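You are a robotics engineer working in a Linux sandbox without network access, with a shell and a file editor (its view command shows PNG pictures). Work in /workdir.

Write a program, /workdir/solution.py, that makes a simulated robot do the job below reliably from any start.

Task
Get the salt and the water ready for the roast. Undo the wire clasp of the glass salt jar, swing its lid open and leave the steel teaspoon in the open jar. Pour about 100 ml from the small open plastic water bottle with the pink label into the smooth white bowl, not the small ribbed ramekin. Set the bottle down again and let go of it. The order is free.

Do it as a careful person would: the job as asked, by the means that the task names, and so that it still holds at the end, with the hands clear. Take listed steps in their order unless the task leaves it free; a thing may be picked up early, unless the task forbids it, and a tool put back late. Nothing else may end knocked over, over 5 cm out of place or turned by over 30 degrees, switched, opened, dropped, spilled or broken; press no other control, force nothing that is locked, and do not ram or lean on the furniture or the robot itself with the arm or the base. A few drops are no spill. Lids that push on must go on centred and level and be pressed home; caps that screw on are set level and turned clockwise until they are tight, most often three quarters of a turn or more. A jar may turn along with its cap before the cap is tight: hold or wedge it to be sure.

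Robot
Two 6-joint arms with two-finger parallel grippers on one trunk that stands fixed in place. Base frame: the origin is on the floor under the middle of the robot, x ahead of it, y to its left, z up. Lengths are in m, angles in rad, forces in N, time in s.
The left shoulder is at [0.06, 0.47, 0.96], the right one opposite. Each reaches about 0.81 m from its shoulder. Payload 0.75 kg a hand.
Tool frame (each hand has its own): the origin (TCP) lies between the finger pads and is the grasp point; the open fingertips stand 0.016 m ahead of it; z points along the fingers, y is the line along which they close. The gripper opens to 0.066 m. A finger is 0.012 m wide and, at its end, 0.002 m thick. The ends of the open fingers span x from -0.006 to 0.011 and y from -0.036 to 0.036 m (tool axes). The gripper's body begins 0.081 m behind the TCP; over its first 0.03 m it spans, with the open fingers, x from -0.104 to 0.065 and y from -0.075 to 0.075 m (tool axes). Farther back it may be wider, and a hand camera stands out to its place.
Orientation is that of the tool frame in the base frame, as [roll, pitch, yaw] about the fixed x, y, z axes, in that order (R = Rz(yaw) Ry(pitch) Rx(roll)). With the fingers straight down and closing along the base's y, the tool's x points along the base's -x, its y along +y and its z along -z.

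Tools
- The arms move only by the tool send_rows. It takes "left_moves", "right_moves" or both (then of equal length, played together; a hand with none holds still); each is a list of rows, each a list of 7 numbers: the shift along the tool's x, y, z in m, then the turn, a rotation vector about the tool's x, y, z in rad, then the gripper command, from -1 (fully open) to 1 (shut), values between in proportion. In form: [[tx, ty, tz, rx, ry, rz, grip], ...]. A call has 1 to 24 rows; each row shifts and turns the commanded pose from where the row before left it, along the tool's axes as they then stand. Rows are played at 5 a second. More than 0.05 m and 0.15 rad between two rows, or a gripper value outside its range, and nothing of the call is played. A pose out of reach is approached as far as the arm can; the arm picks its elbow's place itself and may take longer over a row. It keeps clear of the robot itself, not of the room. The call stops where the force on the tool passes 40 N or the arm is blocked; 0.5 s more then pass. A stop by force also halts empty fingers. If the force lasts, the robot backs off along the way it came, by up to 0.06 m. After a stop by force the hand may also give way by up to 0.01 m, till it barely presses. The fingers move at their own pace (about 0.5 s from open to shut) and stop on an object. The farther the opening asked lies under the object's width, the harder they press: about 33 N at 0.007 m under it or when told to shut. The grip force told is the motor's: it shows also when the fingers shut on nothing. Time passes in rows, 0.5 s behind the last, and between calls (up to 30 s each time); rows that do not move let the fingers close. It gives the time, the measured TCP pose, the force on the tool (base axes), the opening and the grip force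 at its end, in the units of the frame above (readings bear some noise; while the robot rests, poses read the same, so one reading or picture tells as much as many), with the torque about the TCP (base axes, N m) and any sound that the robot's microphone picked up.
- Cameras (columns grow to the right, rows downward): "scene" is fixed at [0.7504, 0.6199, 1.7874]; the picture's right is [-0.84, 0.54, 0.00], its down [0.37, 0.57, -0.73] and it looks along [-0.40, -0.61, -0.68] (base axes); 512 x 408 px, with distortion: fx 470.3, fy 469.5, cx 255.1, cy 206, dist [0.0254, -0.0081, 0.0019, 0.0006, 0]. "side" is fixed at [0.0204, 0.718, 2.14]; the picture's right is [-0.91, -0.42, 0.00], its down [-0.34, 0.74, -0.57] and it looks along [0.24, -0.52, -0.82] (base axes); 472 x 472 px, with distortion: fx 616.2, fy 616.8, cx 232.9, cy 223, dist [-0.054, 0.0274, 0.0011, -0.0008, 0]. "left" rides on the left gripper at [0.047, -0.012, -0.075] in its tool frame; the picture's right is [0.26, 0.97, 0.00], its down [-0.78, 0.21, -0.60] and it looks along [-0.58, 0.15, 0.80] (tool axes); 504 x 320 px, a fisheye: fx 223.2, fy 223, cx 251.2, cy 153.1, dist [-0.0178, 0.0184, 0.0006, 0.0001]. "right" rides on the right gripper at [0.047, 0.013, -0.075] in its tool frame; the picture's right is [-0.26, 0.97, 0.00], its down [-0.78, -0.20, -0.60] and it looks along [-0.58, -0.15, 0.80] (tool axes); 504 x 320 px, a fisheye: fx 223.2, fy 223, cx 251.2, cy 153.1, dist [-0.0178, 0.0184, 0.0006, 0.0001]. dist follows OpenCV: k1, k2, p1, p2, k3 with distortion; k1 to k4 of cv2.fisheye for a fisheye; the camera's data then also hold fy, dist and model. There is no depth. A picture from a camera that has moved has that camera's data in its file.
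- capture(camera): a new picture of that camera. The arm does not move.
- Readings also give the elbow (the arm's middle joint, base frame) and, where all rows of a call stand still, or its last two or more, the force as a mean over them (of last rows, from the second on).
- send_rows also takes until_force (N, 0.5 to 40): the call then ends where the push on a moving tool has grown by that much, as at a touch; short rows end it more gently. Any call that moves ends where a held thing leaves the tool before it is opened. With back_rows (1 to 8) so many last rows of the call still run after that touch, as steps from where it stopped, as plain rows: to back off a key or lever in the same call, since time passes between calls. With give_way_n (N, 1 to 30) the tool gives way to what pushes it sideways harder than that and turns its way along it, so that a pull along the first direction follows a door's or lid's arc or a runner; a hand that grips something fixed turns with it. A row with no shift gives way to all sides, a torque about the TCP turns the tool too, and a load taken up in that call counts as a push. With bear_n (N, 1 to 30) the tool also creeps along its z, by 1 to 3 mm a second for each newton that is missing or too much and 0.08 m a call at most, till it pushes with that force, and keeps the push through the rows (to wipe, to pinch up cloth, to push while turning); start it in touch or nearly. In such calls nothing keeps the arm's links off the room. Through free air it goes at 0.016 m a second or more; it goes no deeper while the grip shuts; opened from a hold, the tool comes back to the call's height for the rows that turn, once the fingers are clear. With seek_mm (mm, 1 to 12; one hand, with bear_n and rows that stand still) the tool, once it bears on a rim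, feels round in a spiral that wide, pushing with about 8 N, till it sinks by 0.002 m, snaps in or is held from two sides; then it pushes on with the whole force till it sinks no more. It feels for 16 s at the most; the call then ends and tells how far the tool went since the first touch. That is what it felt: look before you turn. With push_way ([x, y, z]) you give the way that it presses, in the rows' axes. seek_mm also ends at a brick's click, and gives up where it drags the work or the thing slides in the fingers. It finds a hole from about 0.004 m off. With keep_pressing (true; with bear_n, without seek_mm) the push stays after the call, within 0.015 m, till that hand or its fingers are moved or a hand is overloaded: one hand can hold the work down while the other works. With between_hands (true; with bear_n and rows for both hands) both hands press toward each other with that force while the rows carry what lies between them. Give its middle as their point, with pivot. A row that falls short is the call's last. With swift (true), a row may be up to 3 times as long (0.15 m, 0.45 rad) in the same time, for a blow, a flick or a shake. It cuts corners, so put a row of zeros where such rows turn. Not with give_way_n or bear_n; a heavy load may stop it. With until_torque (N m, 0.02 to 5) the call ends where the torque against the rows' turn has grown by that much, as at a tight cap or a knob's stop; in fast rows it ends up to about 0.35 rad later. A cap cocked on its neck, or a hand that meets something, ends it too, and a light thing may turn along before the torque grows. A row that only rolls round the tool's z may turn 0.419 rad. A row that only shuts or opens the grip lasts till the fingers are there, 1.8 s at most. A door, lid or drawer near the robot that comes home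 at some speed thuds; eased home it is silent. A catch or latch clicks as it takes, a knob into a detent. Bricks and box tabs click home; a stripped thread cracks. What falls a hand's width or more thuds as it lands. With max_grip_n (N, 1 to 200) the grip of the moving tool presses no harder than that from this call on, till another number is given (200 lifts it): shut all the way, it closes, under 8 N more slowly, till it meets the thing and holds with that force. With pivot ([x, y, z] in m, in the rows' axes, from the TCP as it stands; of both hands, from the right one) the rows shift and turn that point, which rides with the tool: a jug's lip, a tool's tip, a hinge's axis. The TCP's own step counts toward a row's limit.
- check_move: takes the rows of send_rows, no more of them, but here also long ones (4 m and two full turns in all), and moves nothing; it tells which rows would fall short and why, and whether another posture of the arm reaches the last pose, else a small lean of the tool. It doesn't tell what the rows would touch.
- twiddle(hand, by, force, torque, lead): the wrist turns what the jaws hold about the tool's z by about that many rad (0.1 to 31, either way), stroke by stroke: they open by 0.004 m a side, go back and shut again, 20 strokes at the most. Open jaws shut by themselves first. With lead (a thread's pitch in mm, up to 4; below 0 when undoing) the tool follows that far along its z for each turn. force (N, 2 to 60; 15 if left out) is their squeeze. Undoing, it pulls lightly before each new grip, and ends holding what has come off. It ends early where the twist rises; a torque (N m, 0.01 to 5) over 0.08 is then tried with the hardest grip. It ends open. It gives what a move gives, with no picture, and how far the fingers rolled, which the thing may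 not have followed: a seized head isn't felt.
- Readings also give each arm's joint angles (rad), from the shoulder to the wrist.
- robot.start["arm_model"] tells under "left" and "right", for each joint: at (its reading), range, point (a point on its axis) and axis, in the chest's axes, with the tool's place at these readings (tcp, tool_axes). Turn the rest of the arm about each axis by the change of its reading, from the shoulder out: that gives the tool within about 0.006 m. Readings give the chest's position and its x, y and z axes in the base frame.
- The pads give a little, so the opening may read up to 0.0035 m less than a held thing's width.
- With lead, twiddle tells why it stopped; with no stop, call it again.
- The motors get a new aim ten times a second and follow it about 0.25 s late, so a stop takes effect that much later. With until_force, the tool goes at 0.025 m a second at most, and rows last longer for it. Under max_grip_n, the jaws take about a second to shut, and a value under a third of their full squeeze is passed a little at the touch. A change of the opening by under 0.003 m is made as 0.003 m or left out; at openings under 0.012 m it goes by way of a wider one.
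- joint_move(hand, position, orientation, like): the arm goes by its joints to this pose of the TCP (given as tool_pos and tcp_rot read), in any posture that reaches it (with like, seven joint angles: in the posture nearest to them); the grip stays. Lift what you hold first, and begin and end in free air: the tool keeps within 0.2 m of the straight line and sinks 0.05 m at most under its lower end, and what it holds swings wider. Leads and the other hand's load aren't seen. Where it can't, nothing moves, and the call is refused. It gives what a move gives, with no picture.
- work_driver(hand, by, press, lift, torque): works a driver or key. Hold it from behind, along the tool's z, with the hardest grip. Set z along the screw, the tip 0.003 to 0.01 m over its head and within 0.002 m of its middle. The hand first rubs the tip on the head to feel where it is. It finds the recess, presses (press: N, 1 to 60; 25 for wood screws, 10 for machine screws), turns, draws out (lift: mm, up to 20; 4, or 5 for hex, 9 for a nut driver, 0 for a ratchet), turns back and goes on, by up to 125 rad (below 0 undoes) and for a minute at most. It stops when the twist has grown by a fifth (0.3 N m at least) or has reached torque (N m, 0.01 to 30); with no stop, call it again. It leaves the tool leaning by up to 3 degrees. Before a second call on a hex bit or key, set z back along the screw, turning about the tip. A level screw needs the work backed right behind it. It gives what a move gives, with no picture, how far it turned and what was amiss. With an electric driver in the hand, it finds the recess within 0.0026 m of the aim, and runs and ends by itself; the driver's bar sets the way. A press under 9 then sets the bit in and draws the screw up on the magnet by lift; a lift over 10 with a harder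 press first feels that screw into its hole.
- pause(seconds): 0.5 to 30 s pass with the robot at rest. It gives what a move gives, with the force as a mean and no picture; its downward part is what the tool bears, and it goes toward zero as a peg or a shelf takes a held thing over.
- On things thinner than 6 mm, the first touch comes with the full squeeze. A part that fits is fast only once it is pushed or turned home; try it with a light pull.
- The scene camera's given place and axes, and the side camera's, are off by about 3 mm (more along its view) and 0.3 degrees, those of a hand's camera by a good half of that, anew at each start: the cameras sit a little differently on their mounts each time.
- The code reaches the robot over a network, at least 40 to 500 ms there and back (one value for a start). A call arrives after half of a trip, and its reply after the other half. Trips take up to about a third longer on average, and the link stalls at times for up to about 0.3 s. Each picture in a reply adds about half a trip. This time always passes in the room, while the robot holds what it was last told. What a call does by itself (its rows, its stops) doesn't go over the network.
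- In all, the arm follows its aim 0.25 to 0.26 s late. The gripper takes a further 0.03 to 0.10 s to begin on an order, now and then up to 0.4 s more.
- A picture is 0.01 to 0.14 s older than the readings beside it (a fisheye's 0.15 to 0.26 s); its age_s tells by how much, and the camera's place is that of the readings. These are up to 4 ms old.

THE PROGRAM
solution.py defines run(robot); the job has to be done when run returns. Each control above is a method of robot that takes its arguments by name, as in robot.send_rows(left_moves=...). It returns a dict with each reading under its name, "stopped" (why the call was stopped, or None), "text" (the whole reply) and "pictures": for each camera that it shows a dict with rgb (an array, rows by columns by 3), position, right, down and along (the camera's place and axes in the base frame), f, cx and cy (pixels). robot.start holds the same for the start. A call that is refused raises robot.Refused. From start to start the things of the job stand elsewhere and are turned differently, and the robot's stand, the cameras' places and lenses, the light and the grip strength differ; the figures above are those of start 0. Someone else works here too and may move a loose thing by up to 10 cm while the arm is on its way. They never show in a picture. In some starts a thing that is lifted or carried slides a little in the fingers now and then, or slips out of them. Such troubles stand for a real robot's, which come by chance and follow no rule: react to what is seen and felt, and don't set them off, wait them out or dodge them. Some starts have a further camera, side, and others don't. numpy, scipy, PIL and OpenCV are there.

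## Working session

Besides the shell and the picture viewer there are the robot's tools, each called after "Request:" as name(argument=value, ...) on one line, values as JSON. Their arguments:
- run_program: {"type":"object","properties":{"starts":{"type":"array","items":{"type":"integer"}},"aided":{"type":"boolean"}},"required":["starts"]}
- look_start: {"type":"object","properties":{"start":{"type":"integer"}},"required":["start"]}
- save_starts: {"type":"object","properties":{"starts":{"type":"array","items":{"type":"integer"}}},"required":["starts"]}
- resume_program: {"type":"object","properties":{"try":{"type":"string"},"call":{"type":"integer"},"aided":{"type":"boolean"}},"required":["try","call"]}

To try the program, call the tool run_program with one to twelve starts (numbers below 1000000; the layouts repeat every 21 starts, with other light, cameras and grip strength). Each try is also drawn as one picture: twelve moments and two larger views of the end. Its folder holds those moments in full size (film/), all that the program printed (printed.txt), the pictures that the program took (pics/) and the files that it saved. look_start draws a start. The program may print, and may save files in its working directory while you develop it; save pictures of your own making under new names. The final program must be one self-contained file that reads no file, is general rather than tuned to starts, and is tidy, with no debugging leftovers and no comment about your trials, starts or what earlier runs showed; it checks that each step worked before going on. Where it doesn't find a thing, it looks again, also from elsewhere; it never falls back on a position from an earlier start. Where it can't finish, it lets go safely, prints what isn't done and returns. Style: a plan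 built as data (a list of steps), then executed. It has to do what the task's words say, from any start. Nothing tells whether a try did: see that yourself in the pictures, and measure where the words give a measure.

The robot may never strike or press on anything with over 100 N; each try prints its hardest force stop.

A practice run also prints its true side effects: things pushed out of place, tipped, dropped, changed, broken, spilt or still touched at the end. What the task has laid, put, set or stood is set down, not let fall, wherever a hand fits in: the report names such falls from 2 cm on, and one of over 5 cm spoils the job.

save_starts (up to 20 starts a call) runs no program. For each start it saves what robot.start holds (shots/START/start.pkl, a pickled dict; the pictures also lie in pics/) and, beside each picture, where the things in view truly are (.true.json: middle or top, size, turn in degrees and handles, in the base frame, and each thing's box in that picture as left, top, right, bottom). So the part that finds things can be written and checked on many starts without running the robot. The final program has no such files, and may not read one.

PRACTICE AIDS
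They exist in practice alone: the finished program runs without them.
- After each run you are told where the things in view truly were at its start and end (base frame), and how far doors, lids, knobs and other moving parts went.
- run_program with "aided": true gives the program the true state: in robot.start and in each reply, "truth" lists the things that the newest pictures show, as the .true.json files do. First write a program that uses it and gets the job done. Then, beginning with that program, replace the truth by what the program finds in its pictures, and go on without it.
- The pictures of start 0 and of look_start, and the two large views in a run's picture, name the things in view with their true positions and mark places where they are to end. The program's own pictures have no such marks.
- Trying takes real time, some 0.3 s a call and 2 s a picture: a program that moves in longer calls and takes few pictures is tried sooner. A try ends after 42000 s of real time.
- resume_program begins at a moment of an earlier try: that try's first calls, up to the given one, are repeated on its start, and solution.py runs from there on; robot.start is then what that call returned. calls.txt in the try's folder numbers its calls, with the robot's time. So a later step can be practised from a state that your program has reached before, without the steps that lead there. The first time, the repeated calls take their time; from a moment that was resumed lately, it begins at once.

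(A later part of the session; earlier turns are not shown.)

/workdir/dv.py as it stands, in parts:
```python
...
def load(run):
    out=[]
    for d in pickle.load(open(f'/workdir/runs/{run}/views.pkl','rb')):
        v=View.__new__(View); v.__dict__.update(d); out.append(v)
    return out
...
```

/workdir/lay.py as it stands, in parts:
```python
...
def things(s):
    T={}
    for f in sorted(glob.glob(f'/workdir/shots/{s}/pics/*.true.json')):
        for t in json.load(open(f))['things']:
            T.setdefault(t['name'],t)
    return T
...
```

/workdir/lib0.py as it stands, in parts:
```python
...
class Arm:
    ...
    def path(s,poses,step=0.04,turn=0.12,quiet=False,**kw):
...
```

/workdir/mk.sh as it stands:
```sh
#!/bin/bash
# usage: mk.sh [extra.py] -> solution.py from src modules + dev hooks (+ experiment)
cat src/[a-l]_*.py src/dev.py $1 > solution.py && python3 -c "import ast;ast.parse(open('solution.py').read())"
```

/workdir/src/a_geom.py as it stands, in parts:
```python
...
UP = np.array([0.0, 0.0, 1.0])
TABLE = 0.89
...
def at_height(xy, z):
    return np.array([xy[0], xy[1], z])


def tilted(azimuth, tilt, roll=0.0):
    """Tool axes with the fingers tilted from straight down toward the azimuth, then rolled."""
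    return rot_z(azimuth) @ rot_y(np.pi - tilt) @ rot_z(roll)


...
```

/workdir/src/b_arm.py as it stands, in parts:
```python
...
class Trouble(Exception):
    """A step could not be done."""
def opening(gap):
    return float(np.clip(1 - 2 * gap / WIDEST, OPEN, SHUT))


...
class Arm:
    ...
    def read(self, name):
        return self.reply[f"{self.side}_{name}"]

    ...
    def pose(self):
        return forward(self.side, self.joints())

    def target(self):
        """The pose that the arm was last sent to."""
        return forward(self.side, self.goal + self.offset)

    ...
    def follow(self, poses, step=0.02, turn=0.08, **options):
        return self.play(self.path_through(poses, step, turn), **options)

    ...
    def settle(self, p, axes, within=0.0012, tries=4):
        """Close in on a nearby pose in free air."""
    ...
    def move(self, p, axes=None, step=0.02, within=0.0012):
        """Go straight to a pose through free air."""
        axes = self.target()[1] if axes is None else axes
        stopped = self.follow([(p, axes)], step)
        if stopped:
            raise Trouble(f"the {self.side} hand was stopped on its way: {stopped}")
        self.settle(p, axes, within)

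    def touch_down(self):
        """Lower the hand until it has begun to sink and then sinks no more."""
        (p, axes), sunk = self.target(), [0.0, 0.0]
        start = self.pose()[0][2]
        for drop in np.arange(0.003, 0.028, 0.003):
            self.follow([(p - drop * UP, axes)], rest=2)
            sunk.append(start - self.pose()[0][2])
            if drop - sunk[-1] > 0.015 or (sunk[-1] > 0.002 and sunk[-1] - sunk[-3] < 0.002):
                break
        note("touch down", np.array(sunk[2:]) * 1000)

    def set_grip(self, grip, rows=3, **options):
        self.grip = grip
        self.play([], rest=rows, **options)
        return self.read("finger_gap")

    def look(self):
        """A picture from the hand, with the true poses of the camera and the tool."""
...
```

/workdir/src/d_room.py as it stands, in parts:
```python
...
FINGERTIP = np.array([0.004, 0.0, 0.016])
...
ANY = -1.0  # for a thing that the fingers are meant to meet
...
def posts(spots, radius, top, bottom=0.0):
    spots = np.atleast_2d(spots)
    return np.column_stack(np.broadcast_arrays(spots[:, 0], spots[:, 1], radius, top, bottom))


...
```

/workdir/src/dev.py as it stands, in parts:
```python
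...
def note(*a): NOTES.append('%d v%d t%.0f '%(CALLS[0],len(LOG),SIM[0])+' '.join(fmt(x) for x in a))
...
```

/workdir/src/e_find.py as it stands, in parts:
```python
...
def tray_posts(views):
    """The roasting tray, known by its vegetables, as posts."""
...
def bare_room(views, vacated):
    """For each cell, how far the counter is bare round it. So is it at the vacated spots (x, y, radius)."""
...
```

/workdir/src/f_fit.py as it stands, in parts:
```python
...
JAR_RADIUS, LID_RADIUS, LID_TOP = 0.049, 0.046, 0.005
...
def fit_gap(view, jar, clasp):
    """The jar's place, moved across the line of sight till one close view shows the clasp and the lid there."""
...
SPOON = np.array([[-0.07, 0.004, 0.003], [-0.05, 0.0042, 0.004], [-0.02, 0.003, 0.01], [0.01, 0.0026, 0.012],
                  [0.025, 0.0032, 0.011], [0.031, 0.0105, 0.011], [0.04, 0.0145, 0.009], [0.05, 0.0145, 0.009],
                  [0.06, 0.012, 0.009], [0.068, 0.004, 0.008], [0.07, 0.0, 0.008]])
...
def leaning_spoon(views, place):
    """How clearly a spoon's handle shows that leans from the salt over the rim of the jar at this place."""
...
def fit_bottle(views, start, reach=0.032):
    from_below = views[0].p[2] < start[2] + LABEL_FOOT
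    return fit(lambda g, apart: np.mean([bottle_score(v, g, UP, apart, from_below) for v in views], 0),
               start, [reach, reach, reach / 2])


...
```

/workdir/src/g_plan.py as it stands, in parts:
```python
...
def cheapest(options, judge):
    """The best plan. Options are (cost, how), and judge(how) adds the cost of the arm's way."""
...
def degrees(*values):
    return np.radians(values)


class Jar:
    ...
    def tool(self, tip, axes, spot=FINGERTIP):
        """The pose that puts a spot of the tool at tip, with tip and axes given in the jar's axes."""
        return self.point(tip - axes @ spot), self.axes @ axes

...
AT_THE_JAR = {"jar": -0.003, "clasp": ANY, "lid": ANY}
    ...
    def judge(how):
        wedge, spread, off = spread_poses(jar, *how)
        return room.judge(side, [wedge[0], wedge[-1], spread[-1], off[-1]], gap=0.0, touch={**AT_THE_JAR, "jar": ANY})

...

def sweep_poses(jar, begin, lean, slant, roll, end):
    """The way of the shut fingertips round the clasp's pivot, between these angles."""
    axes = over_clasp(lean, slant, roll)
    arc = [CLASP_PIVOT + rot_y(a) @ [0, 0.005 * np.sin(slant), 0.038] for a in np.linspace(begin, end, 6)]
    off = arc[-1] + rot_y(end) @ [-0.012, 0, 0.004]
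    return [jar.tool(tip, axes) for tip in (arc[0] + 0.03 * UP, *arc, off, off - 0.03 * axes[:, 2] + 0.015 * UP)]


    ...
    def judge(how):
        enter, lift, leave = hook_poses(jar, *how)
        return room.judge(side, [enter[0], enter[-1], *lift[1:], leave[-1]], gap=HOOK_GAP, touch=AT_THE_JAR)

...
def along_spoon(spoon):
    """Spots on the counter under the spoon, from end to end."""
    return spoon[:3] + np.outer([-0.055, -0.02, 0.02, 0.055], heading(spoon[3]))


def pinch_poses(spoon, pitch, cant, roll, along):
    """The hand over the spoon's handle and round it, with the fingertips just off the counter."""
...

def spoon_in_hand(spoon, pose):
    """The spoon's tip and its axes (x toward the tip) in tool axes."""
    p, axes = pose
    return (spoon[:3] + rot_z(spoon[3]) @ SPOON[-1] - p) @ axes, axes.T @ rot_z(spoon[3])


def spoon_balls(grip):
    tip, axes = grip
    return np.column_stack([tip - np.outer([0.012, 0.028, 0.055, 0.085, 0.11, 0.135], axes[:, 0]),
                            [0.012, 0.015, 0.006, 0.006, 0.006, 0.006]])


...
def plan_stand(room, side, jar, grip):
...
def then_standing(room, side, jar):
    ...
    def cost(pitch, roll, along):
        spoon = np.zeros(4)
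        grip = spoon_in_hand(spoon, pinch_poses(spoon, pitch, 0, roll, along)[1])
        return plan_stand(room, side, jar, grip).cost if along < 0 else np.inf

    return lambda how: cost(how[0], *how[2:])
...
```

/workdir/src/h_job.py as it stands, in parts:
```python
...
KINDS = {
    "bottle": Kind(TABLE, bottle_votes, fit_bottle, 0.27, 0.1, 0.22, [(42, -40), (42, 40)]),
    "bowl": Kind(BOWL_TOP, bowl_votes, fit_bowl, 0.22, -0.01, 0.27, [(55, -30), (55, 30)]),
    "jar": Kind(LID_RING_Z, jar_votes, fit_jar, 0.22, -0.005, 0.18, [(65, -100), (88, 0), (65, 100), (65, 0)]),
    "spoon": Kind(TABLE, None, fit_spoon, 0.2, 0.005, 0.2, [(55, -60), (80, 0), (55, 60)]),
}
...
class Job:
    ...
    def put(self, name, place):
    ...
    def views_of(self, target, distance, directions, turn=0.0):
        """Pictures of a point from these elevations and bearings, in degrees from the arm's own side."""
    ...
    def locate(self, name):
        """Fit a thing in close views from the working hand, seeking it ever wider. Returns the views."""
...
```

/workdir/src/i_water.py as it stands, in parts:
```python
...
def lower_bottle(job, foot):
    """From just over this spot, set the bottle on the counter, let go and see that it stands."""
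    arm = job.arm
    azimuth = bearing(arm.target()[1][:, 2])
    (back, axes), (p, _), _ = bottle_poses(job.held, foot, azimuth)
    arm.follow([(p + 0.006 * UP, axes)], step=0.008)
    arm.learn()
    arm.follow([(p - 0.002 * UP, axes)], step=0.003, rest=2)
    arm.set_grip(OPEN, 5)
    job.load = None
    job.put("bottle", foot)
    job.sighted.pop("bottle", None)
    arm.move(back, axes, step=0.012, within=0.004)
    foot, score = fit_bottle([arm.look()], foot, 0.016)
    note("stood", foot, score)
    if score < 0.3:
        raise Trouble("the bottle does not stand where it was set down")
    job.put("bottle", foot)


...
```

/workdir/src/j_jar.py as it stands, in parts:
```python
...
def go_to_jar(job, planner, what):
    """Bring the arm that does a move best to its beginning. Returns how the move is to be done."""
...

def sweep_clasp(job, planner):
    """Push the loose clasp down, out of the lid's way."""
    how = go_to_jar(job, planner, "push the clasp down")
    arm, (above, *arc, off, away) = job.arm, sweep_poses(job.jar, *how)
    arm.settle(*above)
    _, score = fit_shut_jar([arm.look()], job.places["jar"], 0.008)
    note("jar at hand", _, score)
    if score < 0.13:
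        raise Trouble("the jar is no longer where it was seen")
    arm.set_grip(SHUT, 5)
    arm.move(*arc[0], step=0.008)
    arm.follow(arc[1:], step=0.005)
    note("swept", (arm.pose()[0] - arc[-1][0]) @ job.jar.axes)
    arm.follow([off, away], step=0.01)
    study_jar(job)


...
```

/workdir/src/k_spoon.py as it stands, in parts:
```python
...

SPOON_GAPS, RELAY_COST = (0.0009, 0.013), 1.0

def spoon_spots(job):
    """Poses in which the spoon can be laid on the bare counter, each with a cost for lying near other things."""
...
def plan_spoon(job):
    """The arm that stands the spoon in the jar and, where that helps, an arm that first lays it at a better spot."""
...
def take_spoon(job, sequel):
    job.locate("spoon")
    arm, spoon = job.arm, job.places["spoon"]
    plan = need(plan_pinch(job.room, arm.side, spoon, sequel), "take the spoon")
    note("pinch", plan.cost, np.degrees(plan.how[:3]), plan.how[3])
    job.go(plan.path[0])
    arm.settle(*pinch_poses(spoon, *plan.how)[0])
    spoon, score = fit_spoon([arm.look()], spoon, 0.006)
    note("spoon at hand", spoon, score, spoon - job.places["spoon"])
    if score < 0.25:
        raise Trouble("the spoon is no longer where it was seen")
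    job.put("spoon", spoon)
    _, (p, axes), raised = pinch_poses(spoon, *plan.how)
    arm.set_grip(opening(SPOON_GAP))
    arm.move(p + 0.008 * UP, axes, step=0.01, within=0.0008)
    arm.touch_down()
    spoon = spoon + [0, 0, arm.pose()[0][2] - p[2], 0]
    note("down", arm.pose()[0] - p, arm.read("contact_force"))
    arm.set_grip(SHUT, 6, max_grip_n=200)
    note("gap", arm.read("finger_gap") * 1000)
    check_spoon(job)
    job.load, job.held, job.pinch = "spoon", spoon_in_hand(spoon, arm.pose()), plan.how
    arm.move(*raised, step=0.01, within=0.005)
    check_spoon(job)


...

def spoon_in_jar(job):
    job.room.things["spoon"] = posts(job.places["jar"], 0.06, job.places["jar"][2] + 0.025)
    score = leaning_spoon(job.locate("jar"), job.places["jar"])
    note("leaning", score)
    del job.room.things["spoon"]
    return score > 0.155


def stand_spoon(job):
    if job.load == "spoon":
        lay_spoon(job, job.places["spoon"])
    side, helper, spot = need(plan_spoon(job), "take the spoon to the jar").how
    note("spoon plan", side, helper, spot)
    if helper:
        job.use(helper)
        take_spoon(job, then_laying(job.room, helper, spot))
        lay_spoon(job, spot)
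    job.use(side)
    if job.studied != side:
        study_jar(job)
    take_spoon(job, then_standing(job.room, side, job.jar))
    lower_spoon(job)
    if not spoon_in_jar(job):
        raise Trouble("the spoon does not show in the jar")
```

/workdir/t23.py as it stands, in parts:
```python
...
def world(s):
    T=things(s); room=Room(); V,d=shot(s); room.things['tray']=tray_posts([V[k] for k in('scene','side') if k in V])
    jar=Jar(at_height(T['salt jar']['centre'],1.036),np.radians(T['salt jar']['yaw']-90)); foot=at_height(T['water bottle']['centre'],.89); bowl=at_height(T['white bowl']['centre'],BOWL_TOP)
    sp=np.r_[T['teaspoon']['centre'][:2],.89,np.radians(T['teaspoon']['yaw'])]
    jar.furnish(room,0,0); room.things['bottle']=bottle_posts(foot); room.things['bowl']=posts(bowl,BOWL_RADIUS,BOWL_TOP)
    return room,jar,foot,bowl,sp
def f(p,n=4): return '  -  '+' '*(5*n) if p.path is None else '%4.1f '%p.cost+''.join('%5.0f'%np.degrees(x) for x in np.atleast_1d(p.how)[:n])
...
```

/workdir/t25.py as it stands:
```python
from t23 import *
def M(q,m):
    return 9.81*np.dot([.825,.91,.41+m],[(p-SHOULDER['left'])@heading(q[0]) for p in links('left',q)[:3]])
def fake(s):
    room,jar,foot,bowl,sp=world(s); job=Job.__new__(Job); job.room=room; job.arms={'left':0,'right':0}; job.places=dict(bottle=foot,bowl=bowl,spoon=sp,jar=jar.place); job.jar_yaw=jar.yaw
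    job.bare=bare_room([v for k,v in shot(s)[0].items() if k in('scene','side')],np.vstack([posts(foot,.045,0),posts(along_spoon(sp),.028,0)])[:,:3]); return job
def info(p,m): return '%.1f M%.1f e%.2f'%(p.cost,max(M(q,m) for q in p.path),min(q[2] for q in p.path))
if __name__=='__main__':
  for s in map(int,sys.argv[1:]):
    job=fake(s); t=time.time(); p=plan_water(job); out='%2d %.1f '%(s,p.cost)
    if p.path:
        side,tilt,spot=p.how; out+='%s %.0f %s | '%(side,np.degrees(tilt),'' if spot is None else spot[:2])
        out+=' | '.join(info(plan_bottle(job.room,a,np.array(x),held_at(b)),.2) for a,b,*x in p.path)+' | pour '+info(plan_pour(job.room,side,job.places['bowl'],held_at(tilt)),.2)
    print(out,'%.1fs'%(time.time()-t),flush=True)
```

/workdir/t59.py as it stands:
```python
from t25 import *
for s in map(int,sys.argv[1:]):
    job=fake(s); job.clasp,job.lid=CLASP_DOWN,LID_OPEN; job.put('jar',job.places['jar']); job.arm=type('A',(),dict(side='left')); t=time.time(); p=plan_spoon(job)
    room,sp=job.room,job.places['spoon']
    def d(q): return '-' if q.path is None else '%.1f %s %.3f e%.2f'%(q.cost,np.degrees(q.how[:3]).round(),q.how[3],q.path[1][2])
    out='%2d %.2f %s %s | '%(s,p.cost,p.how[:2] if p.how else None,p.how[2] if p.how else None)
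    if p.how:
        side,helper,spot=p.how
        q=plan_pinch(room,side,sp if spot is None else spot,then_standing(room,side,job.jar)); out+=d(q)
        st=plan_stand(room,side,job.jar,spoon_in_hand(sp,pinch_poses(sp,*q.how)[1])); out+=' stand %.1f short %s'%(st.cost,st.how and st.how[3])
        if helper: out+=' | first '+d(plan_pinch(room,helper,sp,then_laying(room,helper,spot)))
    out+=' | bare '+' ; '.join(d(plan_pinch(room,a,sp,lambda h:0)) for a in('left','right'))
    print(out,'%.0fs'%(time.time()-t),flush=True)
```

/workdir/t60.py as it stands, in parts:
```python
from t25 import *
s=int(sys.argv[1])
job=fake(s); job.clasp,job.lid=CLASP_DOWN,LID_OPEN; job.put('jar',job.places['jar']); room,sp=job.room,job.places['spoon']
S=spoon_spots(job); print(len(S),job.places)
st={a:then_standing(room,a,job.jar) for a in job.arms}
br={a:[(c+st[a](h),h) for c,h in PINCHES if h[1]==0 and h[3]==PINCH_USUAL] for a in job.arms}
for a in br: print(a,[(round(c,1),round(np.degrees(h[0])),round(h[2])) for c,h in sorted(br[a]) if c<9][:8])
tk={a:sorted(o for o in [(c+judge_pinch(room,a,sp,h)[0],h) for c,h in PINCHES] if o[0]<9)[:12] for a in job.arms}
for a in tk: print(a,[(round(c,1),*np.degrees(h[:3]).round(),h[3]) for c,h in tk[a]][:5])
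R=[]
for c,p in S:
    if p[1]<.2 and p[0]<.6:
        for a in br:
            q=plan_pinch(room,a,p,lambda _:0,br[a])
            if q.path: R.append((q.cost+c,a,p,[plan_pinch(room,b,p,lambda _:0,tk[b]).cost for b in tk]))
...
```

View /workdir/v/bare.png

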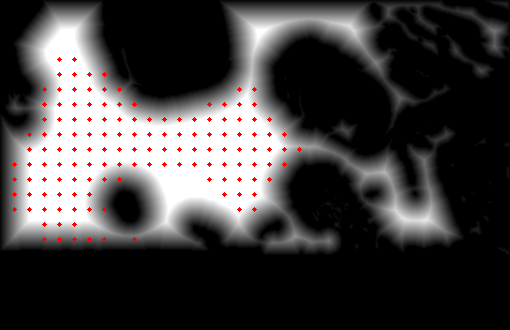

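View /workdir/runs/028_start44/film.png

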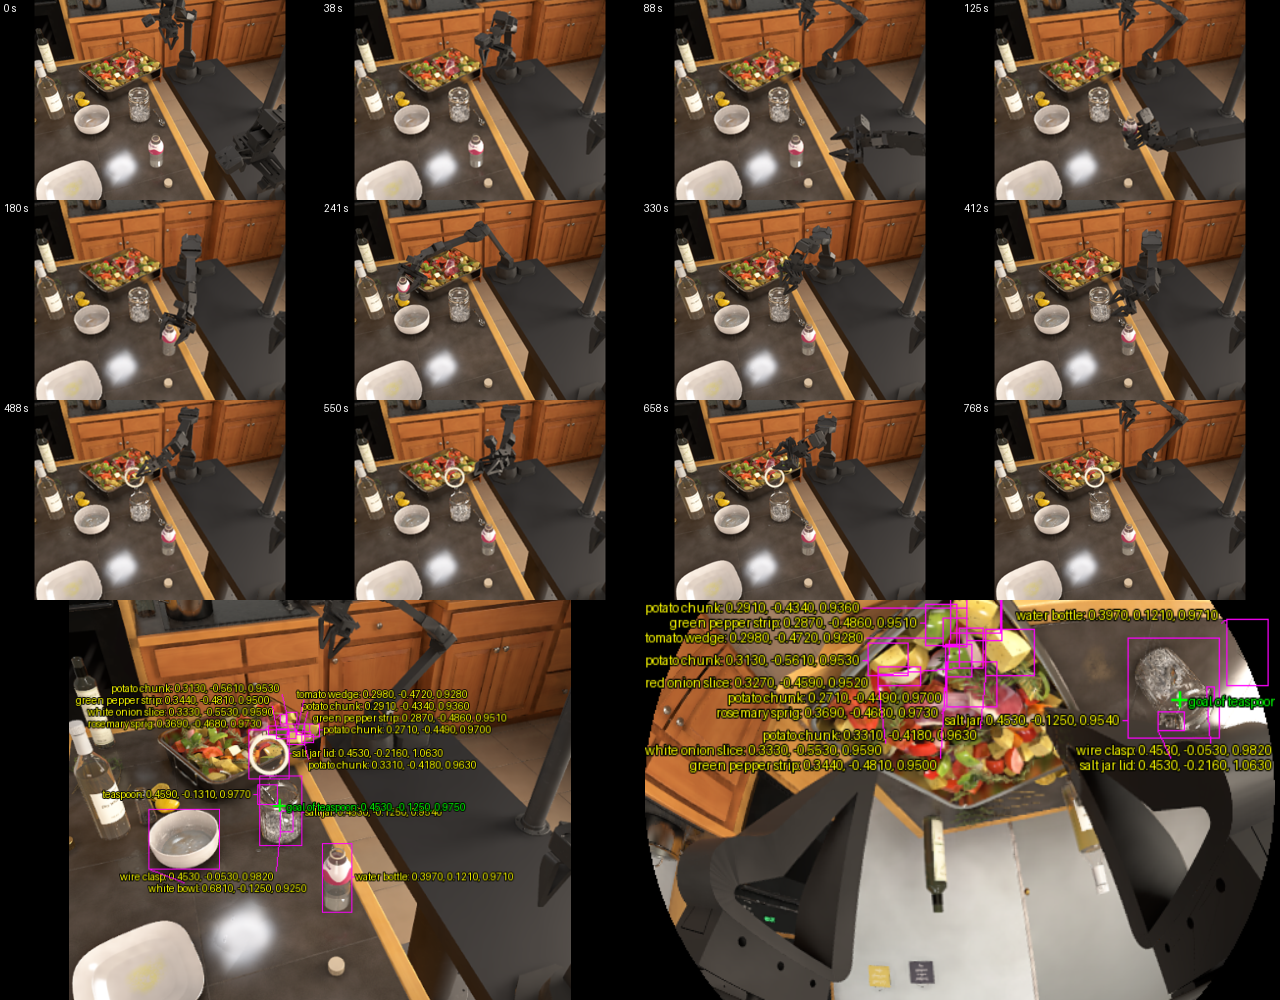

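```bash
cd /workdir && python3 - <<'E'
s=open('t60.py').read()
s=s.replace("S=spoon_spots(job)","""if len(sys.argv)>2:
    V=load(sys.argv[2]); ov=[v for v in V if 'look_round' in v.tag and 'keep_track' not in v.tag]; print(len(ov))
    job.bare=bare_room(ov,np.vstack([posts(job.places['bottle'],.045,0),posts(along_spoon(sp),.028,0)])[:,:3]); job.put('bottle',at_height(V[-1].truth['bottle'],TABLE)); room.things['tray']=tray_posts(ov)
S=spoon_spots(job)""")
s+="job.arm=type('A',(),dict(side='right')); t=time.time(); p=plan_spoon(job); print(p.cost,p.how,time.time()-t)\n"
open('t60.py','w').write(s)
E
timeout 500 python3 t60.py 2 028_start44 2>&1 | cut -c1-200 | head -30
```

```text
18
888 {'bottle': array([0.397, 0.121, 0.89 ]), 'bowl': array([ 0.681, -0.125,  0.959]), 'spoon': array([ 0.374 , -0.083 ,  0.89  ,  1.6232]), 'jar': array([ 0.457, -0.123,  1.036])}
left [(np.float64(1.5), 30, 0), (np.float64(1.6), 30, 3), (np.float64(1.6), 10, 3), (np.float64(1.7), 20, 3), (np.float64(1.7), 20, 0), (np.float64(1.9), 50, 0), (np.float64(1.9), 10, 0), (np.float64(
right [(np.float64(0.5), 20, 0), (np.float64(0.5), 30, 3), (np.float64(0.5), 30, 0), (np.float64(0.6), 20, 3), (np.float64(0.7), 10, 0), (np.float64(0.7), 40, 0), (np.float64(0.8), 40, 3), (np.float64
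left [(np.float64(1.9), np.float64(-40.0), np.float64(-10.0), np.float64(180.0), 0.012), (np.float64(1.9), np.float64(-30.0), np.float64(-10.0), np.float64(180.0), 0.012), (np.float64(2.1), np.float64
right [(np.float64(1.8), np.float64(-10.0), np.float64(-10.0), np.float64(180.0), 0.012), (np.float64(2.0), np.float64(-20.0), np.float64(-10.0), np.float64(180.0), 0.012), (np.float64(2.1), np.float6
(np.float64(2.41650662924367), 'left', array([0.53  , 0.19  , 0.89  , 0.7854]), [np.float64(2.115408700507589), inf])
(np.float64(2.301905520026264), 'left', array([0.56  , 0.19  , 0.89  , 0.7854]), [np.float64(2.3362137395609315), inf])
(np.float64(2.998472345158035), 'left', array([0.5   , 0.19  , 0.89  , 1.5708]), [np.float64(1.8745699606722486), inf])
(np.float64(3.047626364919011), 'left', array([0.53  , 0.19  , 0.89  , 1.5708]), [np.float64(1.8745699606722486), inf])
(np.float64(3.0490706361979707), 'left', array([0.53  , 0.19  , 0.89  , 2.3562]), [np.float64(2.085637472852998), inf])
(np.float64(1.915353039430605), 'right', array([0.44  , 0.07  , 0.89  , 0.7854]), [np.float64(3.2471401787303287), inf])
(np.float64(3.052629691777588), 'left', array([0.44, 0.19, 0.89, 0.  ]), [np.float64(2.128458183227541), inf])
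(np.float64(3.2431907205355746), 'left', array([0.53  , 0.16  , 0.89  , 0.7854]), [np.float64(2.115408700507589), inf])
4.941582572960788 ('right', None, None) 17.301814794540405
```

```bash
cd /workdir && python3 - <<'E'
p='src/b_arm.py'; s=open(p).read()
a=s.index('    def touch_down'); b=s.index('    def set_grip')
s=s[:a]+'''    def touch_down(self):
        """Lower the hand until it has begun to sink and then sinks no more."""
        (p, axes), start, sunk = self.target(), self.pose()[0][2], 0.0
        for drop in np.arange(0.003, 0.034, 0.003):
            self.follow([(p - drop * UP, axes)], rest=2)
            before, sunk = sunk, start - self.pose()[0][2]
            note("touch down", drop * 1000, sunk * 1000)
            if drop - sunk > 0.014 or (sunk > 0.002 and sunk - before < 0.0003):
                break

'''+s[b:]
open(p,'w').write(s)

p='src/g_plan.py'; s=open(p).read()
a=s.index('def spoon_in_hand'); b=s.index('def spoon_balls')
s=s[:a]+'''def spoon_in_hand(pitch, roll, along):
    """The spoon's tip and its axes (x toward the tip) in tool axes. A canted pinch turns it square to the fingers."""
    p, axes = pinch_poses(np.zeros(4), pitch, 0, roll, along)[1]
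    return (SPOON[-1] - p) @ axes, axes.T


'''+s[b:]
s=s.replace('''        spoon = np.zeros(4)
        grip = spoon_in_hand(spoon, pinch_poses(spoon, pitch, 0, roll, along)[1])
        return plan_stand(room, side, jar, grip).cost if along < 0 else np.inf
''','''        return plan_stand(room, side, jar, spoon_in_hand(pitch, roll, along)).cost if along < 0 else np.inf
''')
open(p,'w').write(s)

p='src/k_spoon.py'; s=open(p).read()
s=s.replace("arm.move(p + 0.008 * UP, axes, step=0.01, within=0.0008)","arm.move(p + 0.013 * UP, axes, step=0.01, within=0.0008)")
s=s.replace("    spoon = spoon + [0, 0, arm.pose()[0][2] - p[2], 0]\n","")
s=s.replace('''"spoon", spoon_in_hand(spoon, arm.pose()), plan.how''','''"spoon", spoon_in_hand(plan.how[0], *plan.how[2:]), plan.how''')
a=s.index('def spoon_in_jar'); b=s.index('def stand_spoon')
s=s[:a]+'''def spoon_in_jar(job):
    """Whether the spoon's handle shows in the jar, from one set of views or from a second."""
    kind = KINDS["jar"]
    job.room.things["spoon"] = posts(job.places["jar"], 0.06, job.places["jar"][2] + 0.025)
    score = leaning_spoon(job.locate("jar"), job.places["jar"])
    note("leaning", score)
    if score < LEANING:
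        views = job.views_of(job.places["jar"], kind.distance, kind.directions, 0.8)
        score = leaning_spoon(views, job.places["jar"]) if views else score
        note("leaning", score)
    return score > LEANING


'''+s[b:]
s=s.replace("SPOON_GAPS, RELAY_COST = (0.0009, 0.013), 1.0","SPOON_GAPS, RELAY_COST, LEANING = (0.0009, 0.013), 1.0, 0.155")
s=s.replace('''    if not spoon_in_jar(job):
''','''    if not spoon_in_jar(job):
        del job.room.things["spoon"]
''')
open(p,'w').write(s)

p='src/i_water.py'; s=open(p).read()
s=s.replace('''    foot, score = fit_bottle([arm.look()], foot, 0.016)
    note("stood", foot, score)
    if score < 0.3:
        raise Trouble("the bottle does not stand where it was set down")
    job.put("bottle", foot)
''','''    _, score = fit_bottle([arm.look()], foot, 0.016)
    note("stood", _, foot, score)
    if score < 0.3:
        raise Trouble("the bottle does not stand where it was set down")
''')
open(p,'w').write(s)
s=open('t59.py').read()
s=s.replace("spoon_in_hand(sp,pinch_poses(sp,*q.how)[1])","spoon_in_hand(q.how[0],*q.how[2:])"); open('t59.py','w').write(s)
E
./mk.sh
python3 - <<'E'
import sys; sys.path.insert(0,'/workdir')
from lay import things
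T=things(19)
for k in('salt jar','teaspoon','water bottle','white bowl','wire clasp'): print(k,T[k]['centre'],T[k].get('yaw'))
E
cat t50.py | head -20; cat t54.py | head -20; ls runs | grep start40
```

```text
salt jar [0.606, -0.093, 0.954] 86.0
teaspoon [0.406, -0.009, 0.897] 94.0
water bottle [0.507, 0.272, 0.971] -89.0
white bowl [0.629, 0.056, 0.925] 175.0
wire clasp [0.663, -0.097, 1.029] None
from t23 import *
for s in range(21):
    room,jar,foot,bowl,sp=world(s); t=time.time(); out='%2d'%s
    for side in('left','right'):
        p=plan_spread(room,side,jar); out+=' | '+side[0]+f(p,3)
        if p.path: seat,c=wedge_seat(*p.how); out+=' seat %3.0f%3.0f%3.0f c%.1f e%.2f'%(*seat*1000,c,min(q[2] for q in p.path))
    print(out,'%.1fs'%(time.time()-t),flush=True)
from t23 import *
def poses(jar,lean,slant,roll):
    axes=over_clasp(lean,slant,roll); return [jar.tool(np.array(t),axes) for t in([.052,0,.025],[.052,0,-.003],[.068,0,-.003])]
for s in range(21):
    room,jar,foot,bowl,sp=world(s); out='%2d '%s
    del room.things['bottle']
    for side in('left','right'):
        c=jar.point([.052,0,0])-SHOULDER[side]; out+=' || %s D%.2f a%4.0f'%(side[0],np.hypot(*c[:2]),np.degrees(wrap(bearing(c)-jar.yaw)))
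        for leans in((0,),(-10,10),(-20,20),(-30,30)):
            got='   -      '
            for sl in sorted(range(-90,91,5),key=abs):
                R=[(room.judge(side,poses(jar,*degrees(l,sl,r)),gap=0.0,touch={**AT_THE_JAR,'jar':ANY}),l) for l in leans for r in(90,-90)]
                (c,path),l=min(R,key=lambda x:x[0][0])
                if path and min(q[2] for q in path)>.55: got='%3d:%3d %.1f'%(l,sl,c); break
            out+=' |%11s'%got
    print(out,flush=True)
024_start40
025_start40
026_start40
```

```bash
cd /workdir
sed -n '/^def tilted/,/^def /p;/^def rot(/,/^def /p;/^def climb/,/^def /p' src/a_geom.py | head -50; cat > t61.py <<'E'
from t23 import *
room,jar,foot,bowl,sp=world(19); del room.things['bottle']
for roll in(0,180):
  print('roll',roll,' T:',*['%9d'%T for T in range(40,85,5)])
  for th in range(10,100,10):
    out='th %3d  '%th
    for T in range(40,85,5):
        axes=tilted(*degrees(th,T,roll)); P=[jar.tool(np.array(t),axes) for t in([.04,.012,.035],[.04,.012,.008],[.05,.012,.008])]
        c,path=room.judge('right',P,gap=.04,touch={**AT_THE_JAR,'jar':ANY})
        out+='  %4.1f e%.2f'%(c,min(q[2] for q in path)) if path else '       -   '
    print(out)
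print(tilted(0,1.2,0))
E
python3 t61.py | cut -c1-130; sed -n '/STEP undo/,$p' runs/026_start40/notes.txt | cut -c1-150 | head -24
```

```text
def rot(vector):
    return Rotation.from_rotvec(vector).as_matrix()


def rotvec(matrix):
def tilted(azimuth, tilt, roll=0.0):
    """Tool axes with the fingers tilted from straight down toward the azimuth, then rolled."""
    return rot_z(azimuth) @ rot_y(np.pi - tilt) @ rot_z(roll)


def climb(score, start, reach, n=7, rounds=4):
def climb(score, start, reach, n=7, rounds=4):
    """The best guess near start and its score, sought on ever finer grids. score takes many guesses."""
    best, reach = np.array(start, float), np.array(reach, float)
    n = np.broadcast_to(n, best.shape)
    grid = np.array(list(itertools.product(*(np.linspace(-1, 1, k) for k in n))))
    for _ in range(rounds):
        guesses = best + grid * reach
        values = score(guesses)
        best, reach = guesses[values.argmax()], reach * 2 / np.maximum(n - 1, 1)
    return best, values.max()


def circle(centre, radius, z, n=48):
roll 0  T:        40        45        50        55        60        65        70        75        80
th  10         -          -          -          -          -          -          -          -          -   
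th  20         -          -          -          -          -          -          -          -          -   
th  30         -          -      2.0 e0.53       -          -          -          -          -          -   
th  40         -          -      1.8 e0.55       -          -          -          -          -          -   
th  50         -          -      2.4 e0.46   1.0 e0.73       -          -          -          -          -   
th  60         -          -          -      1.5 e0.57   0.9 e0.77   0.9 e0.91   0.8 e1.02       -          -   
th  70         -          -          -          -      1.9 e0.51   0.9 e0.70   0.8 e0.83   0.9 e0.92       -   
th  80         -          -          -          -          -          -          -      1.5 e0.59   1.2 e0.68
th  90         -          -          -          -          -          -          -          -          -   
roll 180  T:        40        45        50        55        60        65        70        75        80
th  10         -          -          -      1.5 e0.55   0.7 e0.75   0.6 e0.88   0.6 e0.98   0.8 e1.06       -   
th  20         -          -      1.6 e0.52   0.6 e0.76   0.4 e0.91   0.4 e1.03   0.5 e1.12   0.7 e1.19       -   
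th  30         -          -      0.8 e0.65   0.4 e0.85   0.2 e0.99   0.5 e1.10   1.0 e1.19       -          -   
th  40         -          -          -          -          -          -          -          -          -   
th  50         -          -      0.9 e0.60   0.3 e0.81   0.6 e0.96       -          -          -          -   
th  60         -          -          -      0.6 e0.67   0.7 e0.84       -          -          -          -   
th  70         -          -          -          -      1.4 e0.60       -          -          -          -   
th  80         -          -          -          -          -          -          -          -          -   
th  90         -          -          -          -          -          -          -          -          -   
[[-0.3624  0.      0.932 ]
 [ 0.      1.      0.    ]
 [-0.932   0.     -0.3624]]
61 v21 t60 STEP undo the clasp
78 v26 t91 locate jar [0.6041 -0.0926 1.035] 0.460
84 v27 t99 clasp [357 -1.49] 0.461
84 v27 t99 arms {left:(inf None) right:(3.533 (0.524 0.873 -1.571))}
97 v29 t118 jar at hand [0.6046 -0.0912 1.037] 0.533 [0.0004 0.0014 0.0025]
104 v29 t130 wedged 0.000 [-0.0026 -0.0005 0.0065] 0.005 (-26.400 -12.500 -7.600)
108 v29 t135 wedged -0.002 [-0.0032 -0.0011 0.0167] 0.012 (-26.600 -12.500 -7.700)
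114 v29 t143 wedged 0.002 [-0.0004 -0.0021 0.0079] 0.006 (-26.900 -13.200 -7.100)
120 v29 t152 wedged 0.000 [0.0002 -0.0005 0.0032] 0.002 (-28.100 -13.300 -8.200)
123 v29 t156 spread 0.034 [0.0003 -0.0008 0.0035]
126 v29 t160    truth jar [0.608 -0.073 0.957 62 4]
127 v29 t162    truth jar [0.636 -0.099 0.965 63 19]
127 v29 t162    STOP stopped in row 7 (right hand): the force on the tool passed its limit  ([0.431 0.717 0.684 -2.66 -0.881 2.197] [26 9.8 10.9 -0.22
128 v29 t164    truth jar [0.637 -0.1 0.966 64 22]
129 v29 t166    truth jar [0.662 -0.112 0.954 64 0]
147 v34 t187 locate jar [0.6145 -0.11 1.041] 0.069
150 v37 t187 MOVED jar [0.6 -0.092] [0.656 -0.112] 0.233 0.725 0.833
163 v41 t202 locate jar [0.701 -0.1112 1.023] 0.094
196 v52 t236    REFUSED joint_move it found no way there; nothing moved
209 v56 t251 locate jar [0.6603 -0.1113 1.036] 0.496
214 v57 t257 clasp [345.1 115.6] 0.229
214 v57 t257 STEP swing the lid open
214 v57 t257 arms {left:(inf None) right:(inf None)}
214 v57 t257 TROUBLE there is no free way to reach the lid
```

```bash
cd /workdir && python3 - <<'E'
p='src/g_plan.py'; s=open(p).read()
s=s.replace('''def sweep_poses(''','''PRY_GAPS, PRY_PRESS = (0.036, 0.041, 0.046, 0.051, 0.056, 0.061), 0.008


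def pry_poses(jar, azimuth, tilt, roll):
    """Ways of the half open fingers: down onto the lid, apart with the inner tip held there, and off."""
    axes = tilted(azimuth, tilt, roll)
    outward = axes[:, 1] * np.sign(axes[0, 1])
    corner = FINGERTIP - [0.005 * np.sign(axes[2, 0]), 0, 0]
    inner = np.array([0.0525, 0.005 * np.sign(azimuth), LID_TOP]) - PRY_GAPS[0] * outward
    middles = [inner + outward * gap / 2 for gap in PRY_GAPS]
    ways = [middles[0] + 0.035 * UP, middles[0] + 0.009 * UP], middles, [middles[-1] + 0.03 * UP]
    return [[jar.tool(tip, axes, corner) for tip in way] for way in ways]


def plan_pry(room, side, jar):
    def judge(how):
        down, apart, off = pry_poses(jar, *how)
        return room.judge(side, [down[0], apart[0], apart[-1], off[0]], gap=PRY_GAPS[2], touch={**AT_THE_JAR, "jar": ANY})

    return cheapest([(((abs(azimuth) - 1.25) / 0.4) ** 2 + ((tilt - 1.05) / 0.3) ** 2, (azimuth, tilt, roll))
                     for azimuth in degrees(*range(-90, -44, 5), *range(45, 91, 5))
                     for tilt in degrees(50, 55, 60, 65) for roll in (0, np.pi)], judge)


def sweep_poses(''')
open(p,'w').write(s)
p='src/j_jar.py'; s=open(p).read()
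s=s.replace('''def sweep_clasp(''','''def pry_clasp(job):
    """Hold the lid down with one fingertip, and open the fingers so that the other pushes the clasp's top outward."""
    how = go_to_jar(job, plan_pry, "reach the clasp")
    arm = job.arm
    note("pry", np.degrees(how))
    arm.settle(*pry_poses(job.jar, *how)[0][0])
    place, score = fit_gap(arm.look(), job.jar, job.clasp)
    note("jar at hand", place, score, (place - job.places["jar"]) @ job.jar.axes)
    if score < 0.2:
        raise Trouble("the jar is no longer where it was seen")
    job.put("jar", place)
    (_, over), apart, (off,) = pry_poses(job.jar, *how)
    arm.set_grip(opening(PRY_GAPS[0]), max_grip_n=200)
    arm.move(*over, step=0.008, within=0.0008)
    arm.touch_down()
    press = (apart[0][0] - arm.target()[0])[2] + PRY_PRESS
    note("on lid", press, (arm.pose()[0] - apart[0][0]) @ job.jar.axes, arm.read("contact_force"))
    for gap, (p, axes) in zip(PRY_GAPS, apart):
        arm.grip = opening(gap)
        arm.follow([(p - press * UP, axes)], rest=3)
        note("pried", arm.read("finger_gap") * 1000, (arm.pose()[0] - p) @ job.jar.axes, arm.read("contact_force"))
    arm.follow([off], step=0.008)


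def sweep_clasp(''')
open(p,'w').write(s)
open('x5.py','w').write('''
PLAN=PLAN[:1]+PLAN[2:4]
spread_clasp=pry_clasp
PLAN[-1]=PLAN[-1]._replace(tries=2)
''')
E
./mk.sh x5.py; python3 - <<'E'
import sys; sys.path.insert(0,'/workdir')
from t23 import *
room,jar,foot,bowl,sp=world(19)
p=plan_pry(room,'right',jar); print(f(p,3),[q[2] for q in p.path])
E
```

```text
 1.1    60   60  180 [np.float64(0.7945341840768554), np.float64(0.9231684406934095), np.float64(0.8652933551368813), np.float64(0.7484446492678892)]
```

Request:
run_program(starts=[40,61,82], aided=true)

```text
start 40: the program ran to its end; ended at 264 s after 210 calls; force stops 0; side effects: none; picture: runs/029_start40/film.png
truly, at the start (base frame, m): wire clasp middle [0.663, -0.097, 1.029], turned to 0.0 degrees (shut 0.0, open 150.0); salt jar lid middle [0.606, -0.093, 1.03], turned to -0.0 degrees (shut 0.0, open 125.0); teaspoon middle [0.406, -0.009, 0.897], turned 94.0 degrees; salt jar middle [0.606, -0.093, 0.954], turned 86.0 degrees; water bottle middle [0.507, 0.272, 0.971], turned -89.0 degrees; white bowl middle [0.629, 0.056, 0.925], turned 175.0 degrees; white onion slice middle [0.333, -0.453, 0.959], turned -90.0 degrees; rosemary sprig middle [0.368, -0.473, 0.968], turned 165.0 degrees; potato chunk middle [0.313, -0.461, 0.953], turned 150.0 degrees; red pepper strip middle [0.34, -0.48, 0.944], turned -9.0 degrees; tomato wedge middle [0.344, -0.537, 0.95], turned -65.0 degrees; rosemary sprig middle [0.369, -0.368, 0.973], turned -146.0 degrees; green pepper strip middle [0.287, -0.386, 0.951], turned -23.0 degrees; potato chunk middle [0.327, -0.428, 0.939], turned -179.0 degrees; rosemary sprig middle [0.395, -0.498, 0.95], turned 126.0 degrees; tomato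 wedge middle [0.384, -0.532, 0.949], turned -5.0 degrees
truly, at the end (base frame, m): wire clasp middle [0.663, -0.097, 1.029], turned to 0.0 degrees (shut 0.0, open 150.0); salt jar lid middle [0.606, -0.093, 1.03], turned to -0.0 degrees (shut 0.0, open 125.0); teaspoon middle [0.406, -0.009, 0.897], turned 94.0 degrees; salt jar middle [0.606, -0.093, 0.954], turned 86.0 degrees; water bottle middle [0.507, 0.272, 0.971], turned -89.0 degrees; white bowl middle [0.629, 0.056, 0.925], turned 175.0 degrees; shaker cap middle [0.765, -0.175, 0.979], turned 180.0 degrees; wine bottle cap middle [0.847, -0.159, 1.189], turned -128.0 degrees; potato chunk middle [0.578, -0.227, 0.934], turned -58.0 degrees; pepper shaker middle [0.765, -0.175, 0.938], turned 180.0 degrees; white wine bottle middle [0.847, -0.159, 1.042], turned -128.0 degrees; potato chunk middle [0.536, -0.241, 0.955], turned 23.0 degrees; lemon half middle [0.719, -0.201, 0.904]; red onion slice middle [0.536, -0.216, 0.938], turned -153.0 degrees; red onion slice middle [0.545, -0.227, 0.936], turned 134.0 degrees; rosemary sprig middle [0.606, -0.305, 0.955], turned -40.0 degrees
truly, parts that move: wire clasp turns from 0 (shut) to 150 (open) degrees: 0 at the start, 0 to 0.1 on the way, 0 at the end; salt jar lid turns from 0 (shut) to 125 (open) degrees: -0 at the start, -0 to -0 on the way, -0 at the end; pan handle turns from 0 (shut) to 95 (open) degrees: -0 at the start, -0 to -0 on the way, -0 at the end
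Not done: undo the clasp (the clasp is still shut).

start 61: the program ran to its end; ended at 232 s after 200 calls; force stops 0; side effects: none; picture: runs/029_start61/film.png
truly, at the start (base frame, m): wire clasp middle [0.663, -0.097, 1.029], turned to 0.0 degrees (shut 0.0, open 150.0); salt jar lid middle [0.606, -0.093, 1.03], turned to -0.0 degrees (shut 0.0, open 125.0); teaspoon middle [0.406, -0.009, 0.897], turned 94.0 degrees; salt jar middle [0.606, -0.093, 0.954], turned 86.0 degrees; water bottle middle [0.507, 0.272, 0.971], turned -89.0 degrees; white bowl middle [0.629, 0.056, 0.925], turned 175.0 degrees; white onion slice middle [0.333, -0.453, 0.959], turned -90.0 degrees; rosemary sprig middle [0.368, -0.473, 0.968], turned 165.0 degrees; potato chunk middle [0.313, -0.461, 0.953], turned 150.0 degrees; red pepper strip middle [0.34, -0.48, 0.944], turned -9.0 degrees; tomato wedge middle [0.344, -0.537, 0.95], turned -65.0 degrees; rosemary sprig middle [0.369, -0.368, 0.973], turned -146.0 degrees; green pepper strip middle [0.287, -0.386, 0.951], turned -23.0 degrees; potato chunk middle [0.327, -0.428, 0.939], turned -179.0 degrees; rosemary sprig middle [0.395, -0.498, 0.95], turned 126.0 degrees; tomato wedge middle [0.384, -0.532, 0.949], turned -5.0 degrees
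truly, at the end (base frame, m): wire clasp middle [0.663, -0.097, 1.029], turned to 0.0 degrees (shut 0.0, open 150.0); salt jar lid middle [0.606, -0.094, 1.03], turned to -0.0 degrees (shut 0.0, open 125.0); teaspoon middle [0.406, -0.009, 0.897], turned 94.0 degrees; salt jar middle [0.606, -0.094, 0.954], turned 87.0 degrees; water bottle middle [0.507, 0.272, 0.971], turned -89.0 degrees; white bowl middle [0.629, 0.056, 0.925], turned 175.0 degrees; shaker cap middle [0.765, -0.175, 0.979], turned 180.0 degrees; wine bottle cap middle [0.847, -0.159, 1.189], turned -128.0 degrees; potato chunk middle [0.578, -0.227, 0.934], turned -58.0 degrees; pepper shaker middle [0.765, -0.175, 0.938], turned 180.0 degrees; white wine bottle middle [0.847, -0.159, 1.042], turned -128.0 degrees; potato chunk middle [0.536, -0.241, 0.955], turned 23.0 degrees; lemon half middle [0.719, -0.201, 0.904]; red onion slice middle [0.536, -0.216, 0.938], turned -153.0 degrees; rosemary sprig middle [0.606, -0.305, 0.955], turned -40.0 degrees; red onion slice middle [0.545, -0.227, 0.936], turned 134.0 degrees
truly, parts that move: wire clasp turns from 0 (shut) to 150 (open) degrees: 0 at the start, 0 to 0.1 on the way, 0 at the end; salt jar lid turns from 0 (shut) to 125 (open) degrees: -0 at the start, -0 to -0 on the way, -0 at the end; pan handle turns from 0 (shut) to 95 (open) degrees: -0 at the start, -0 to -0 on the way, -0 at the end
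Not done: undo the clasp (the clasp is still shut).

start 82: the program ran to its end; ended at 208 s after 201 calls; force stops 0; side effects: none; picture: runs/029_start82/film.png
truly, at the start (base frame, m): wire clasp middle [0.663, -0.097, 1.029], turned to 0.0 degrees (shut 0.0, open 150.0); salt jar lid middle [0.606, -0.093, 1.03], turned to -0.0 degrees (shut 0.0, open 125.0); teaspoon middle [0.406, -0.009, 0.897], turned 94.0 degrees; salt jar middle [0.606, -0.093, 0.954], turned 86.0 degrees; water bottle middle [0.507, 0.272, 0.971], turned -89.0 degrees; white bowl middle [0.629, 0.056, 0.925], turned 175.0 degrees; white onion slice middle [0.333, -0.453, 0.959], turned -90.0 degrees; rosemary sprig middle [0.368, -0.473, 0.968], turned 165.0 degrees; potato chunk middle [0.313, -0.461, 0.953], turned 150.0 degrees; red pepper strip middle [0.34, -0.48, 0.944], turned -9.0 degrees; tomato wedge middle [0.344, -0.537, 0.95], turned -65.0 degrees; rosemary sprig middle [0.369, -0.368, 0.973], turned -146.0 degrees; green pepper strip middle [0.287, -0.386, 0.951], turned -23.0 degrees; potato chunk middle [0.327, -0.428, 0.939], turned -179.0 degrees; rosemary sprig middle [0.395, -0.498, 0.95], turned 126.0 degrees; tomato wedge middle [0.384, -0.532, 0.949], turned -5.0 degrees
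truly, at the end (base frame, m): wire clasp middle [0.663, -0.097, 1.029], turned to 0.0 degrees (shut 0.0, open 150.0); salt jar lid middle [0.606, -0.093, 1.03], turned to -0.0 degrees (shut 0.0, open 125.0); teaspoon middle [0.406, -0.009, 0.897], turned 94.0 degrees; salt jar middle [0.606, -0.093, 0.954], turned 86.0 degrees; water bottle middle [0.507, 0.272, 0.971], turned -89.0 degrees; white bowl middle [0.629, 0.056, 0.925], turned 175.0 degrees; shaker cap middle [0.765, -0.175, 0.979], turned 180.0 degrees; wine bottle cap middle [0.847, -0.159, 1.189], turned -128.0 degrees; potato chunk middle [0.578, -0.227, 0.934], turned -58.0 degrees; pepper shaker middle [0.765, -0.175, 0.938], turned 180.0 degrees; white wine bottle middle [0.847, -0.159, 1.042], turned -128.0 degrees; potato chunk middle [0.536, -0.241, 0.955], turned 23.0 degrees; lemon half middle [0.719, -0.201, 0.904]; red onion slice middle [0.536, -0.216, 0.938], turned -153.0 degrees; red onion slice middle [0.545, -0.227, 0.936], turned 134.0 degrees; rosemary sprig middle [0.606, -0.305, 0.955], turned -40.0 degrees
truly, parts that move: wire clasp turns from 0 (shut) to 150 (open) degrees: 0 at the start, 0 to 0 on the way, 0 at the end; salt jar lid turns from 0 (shut) to 125 (open) degrees: -0 at the start, -0 to -0 on the way, -0 at the end; pan handle turns from 0 (shut) to 95 (open) degrees: -0 at the start, -0 to -0 on the way, -0 at the end
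Not done: undo the clasp (the clasp is still shut).
```

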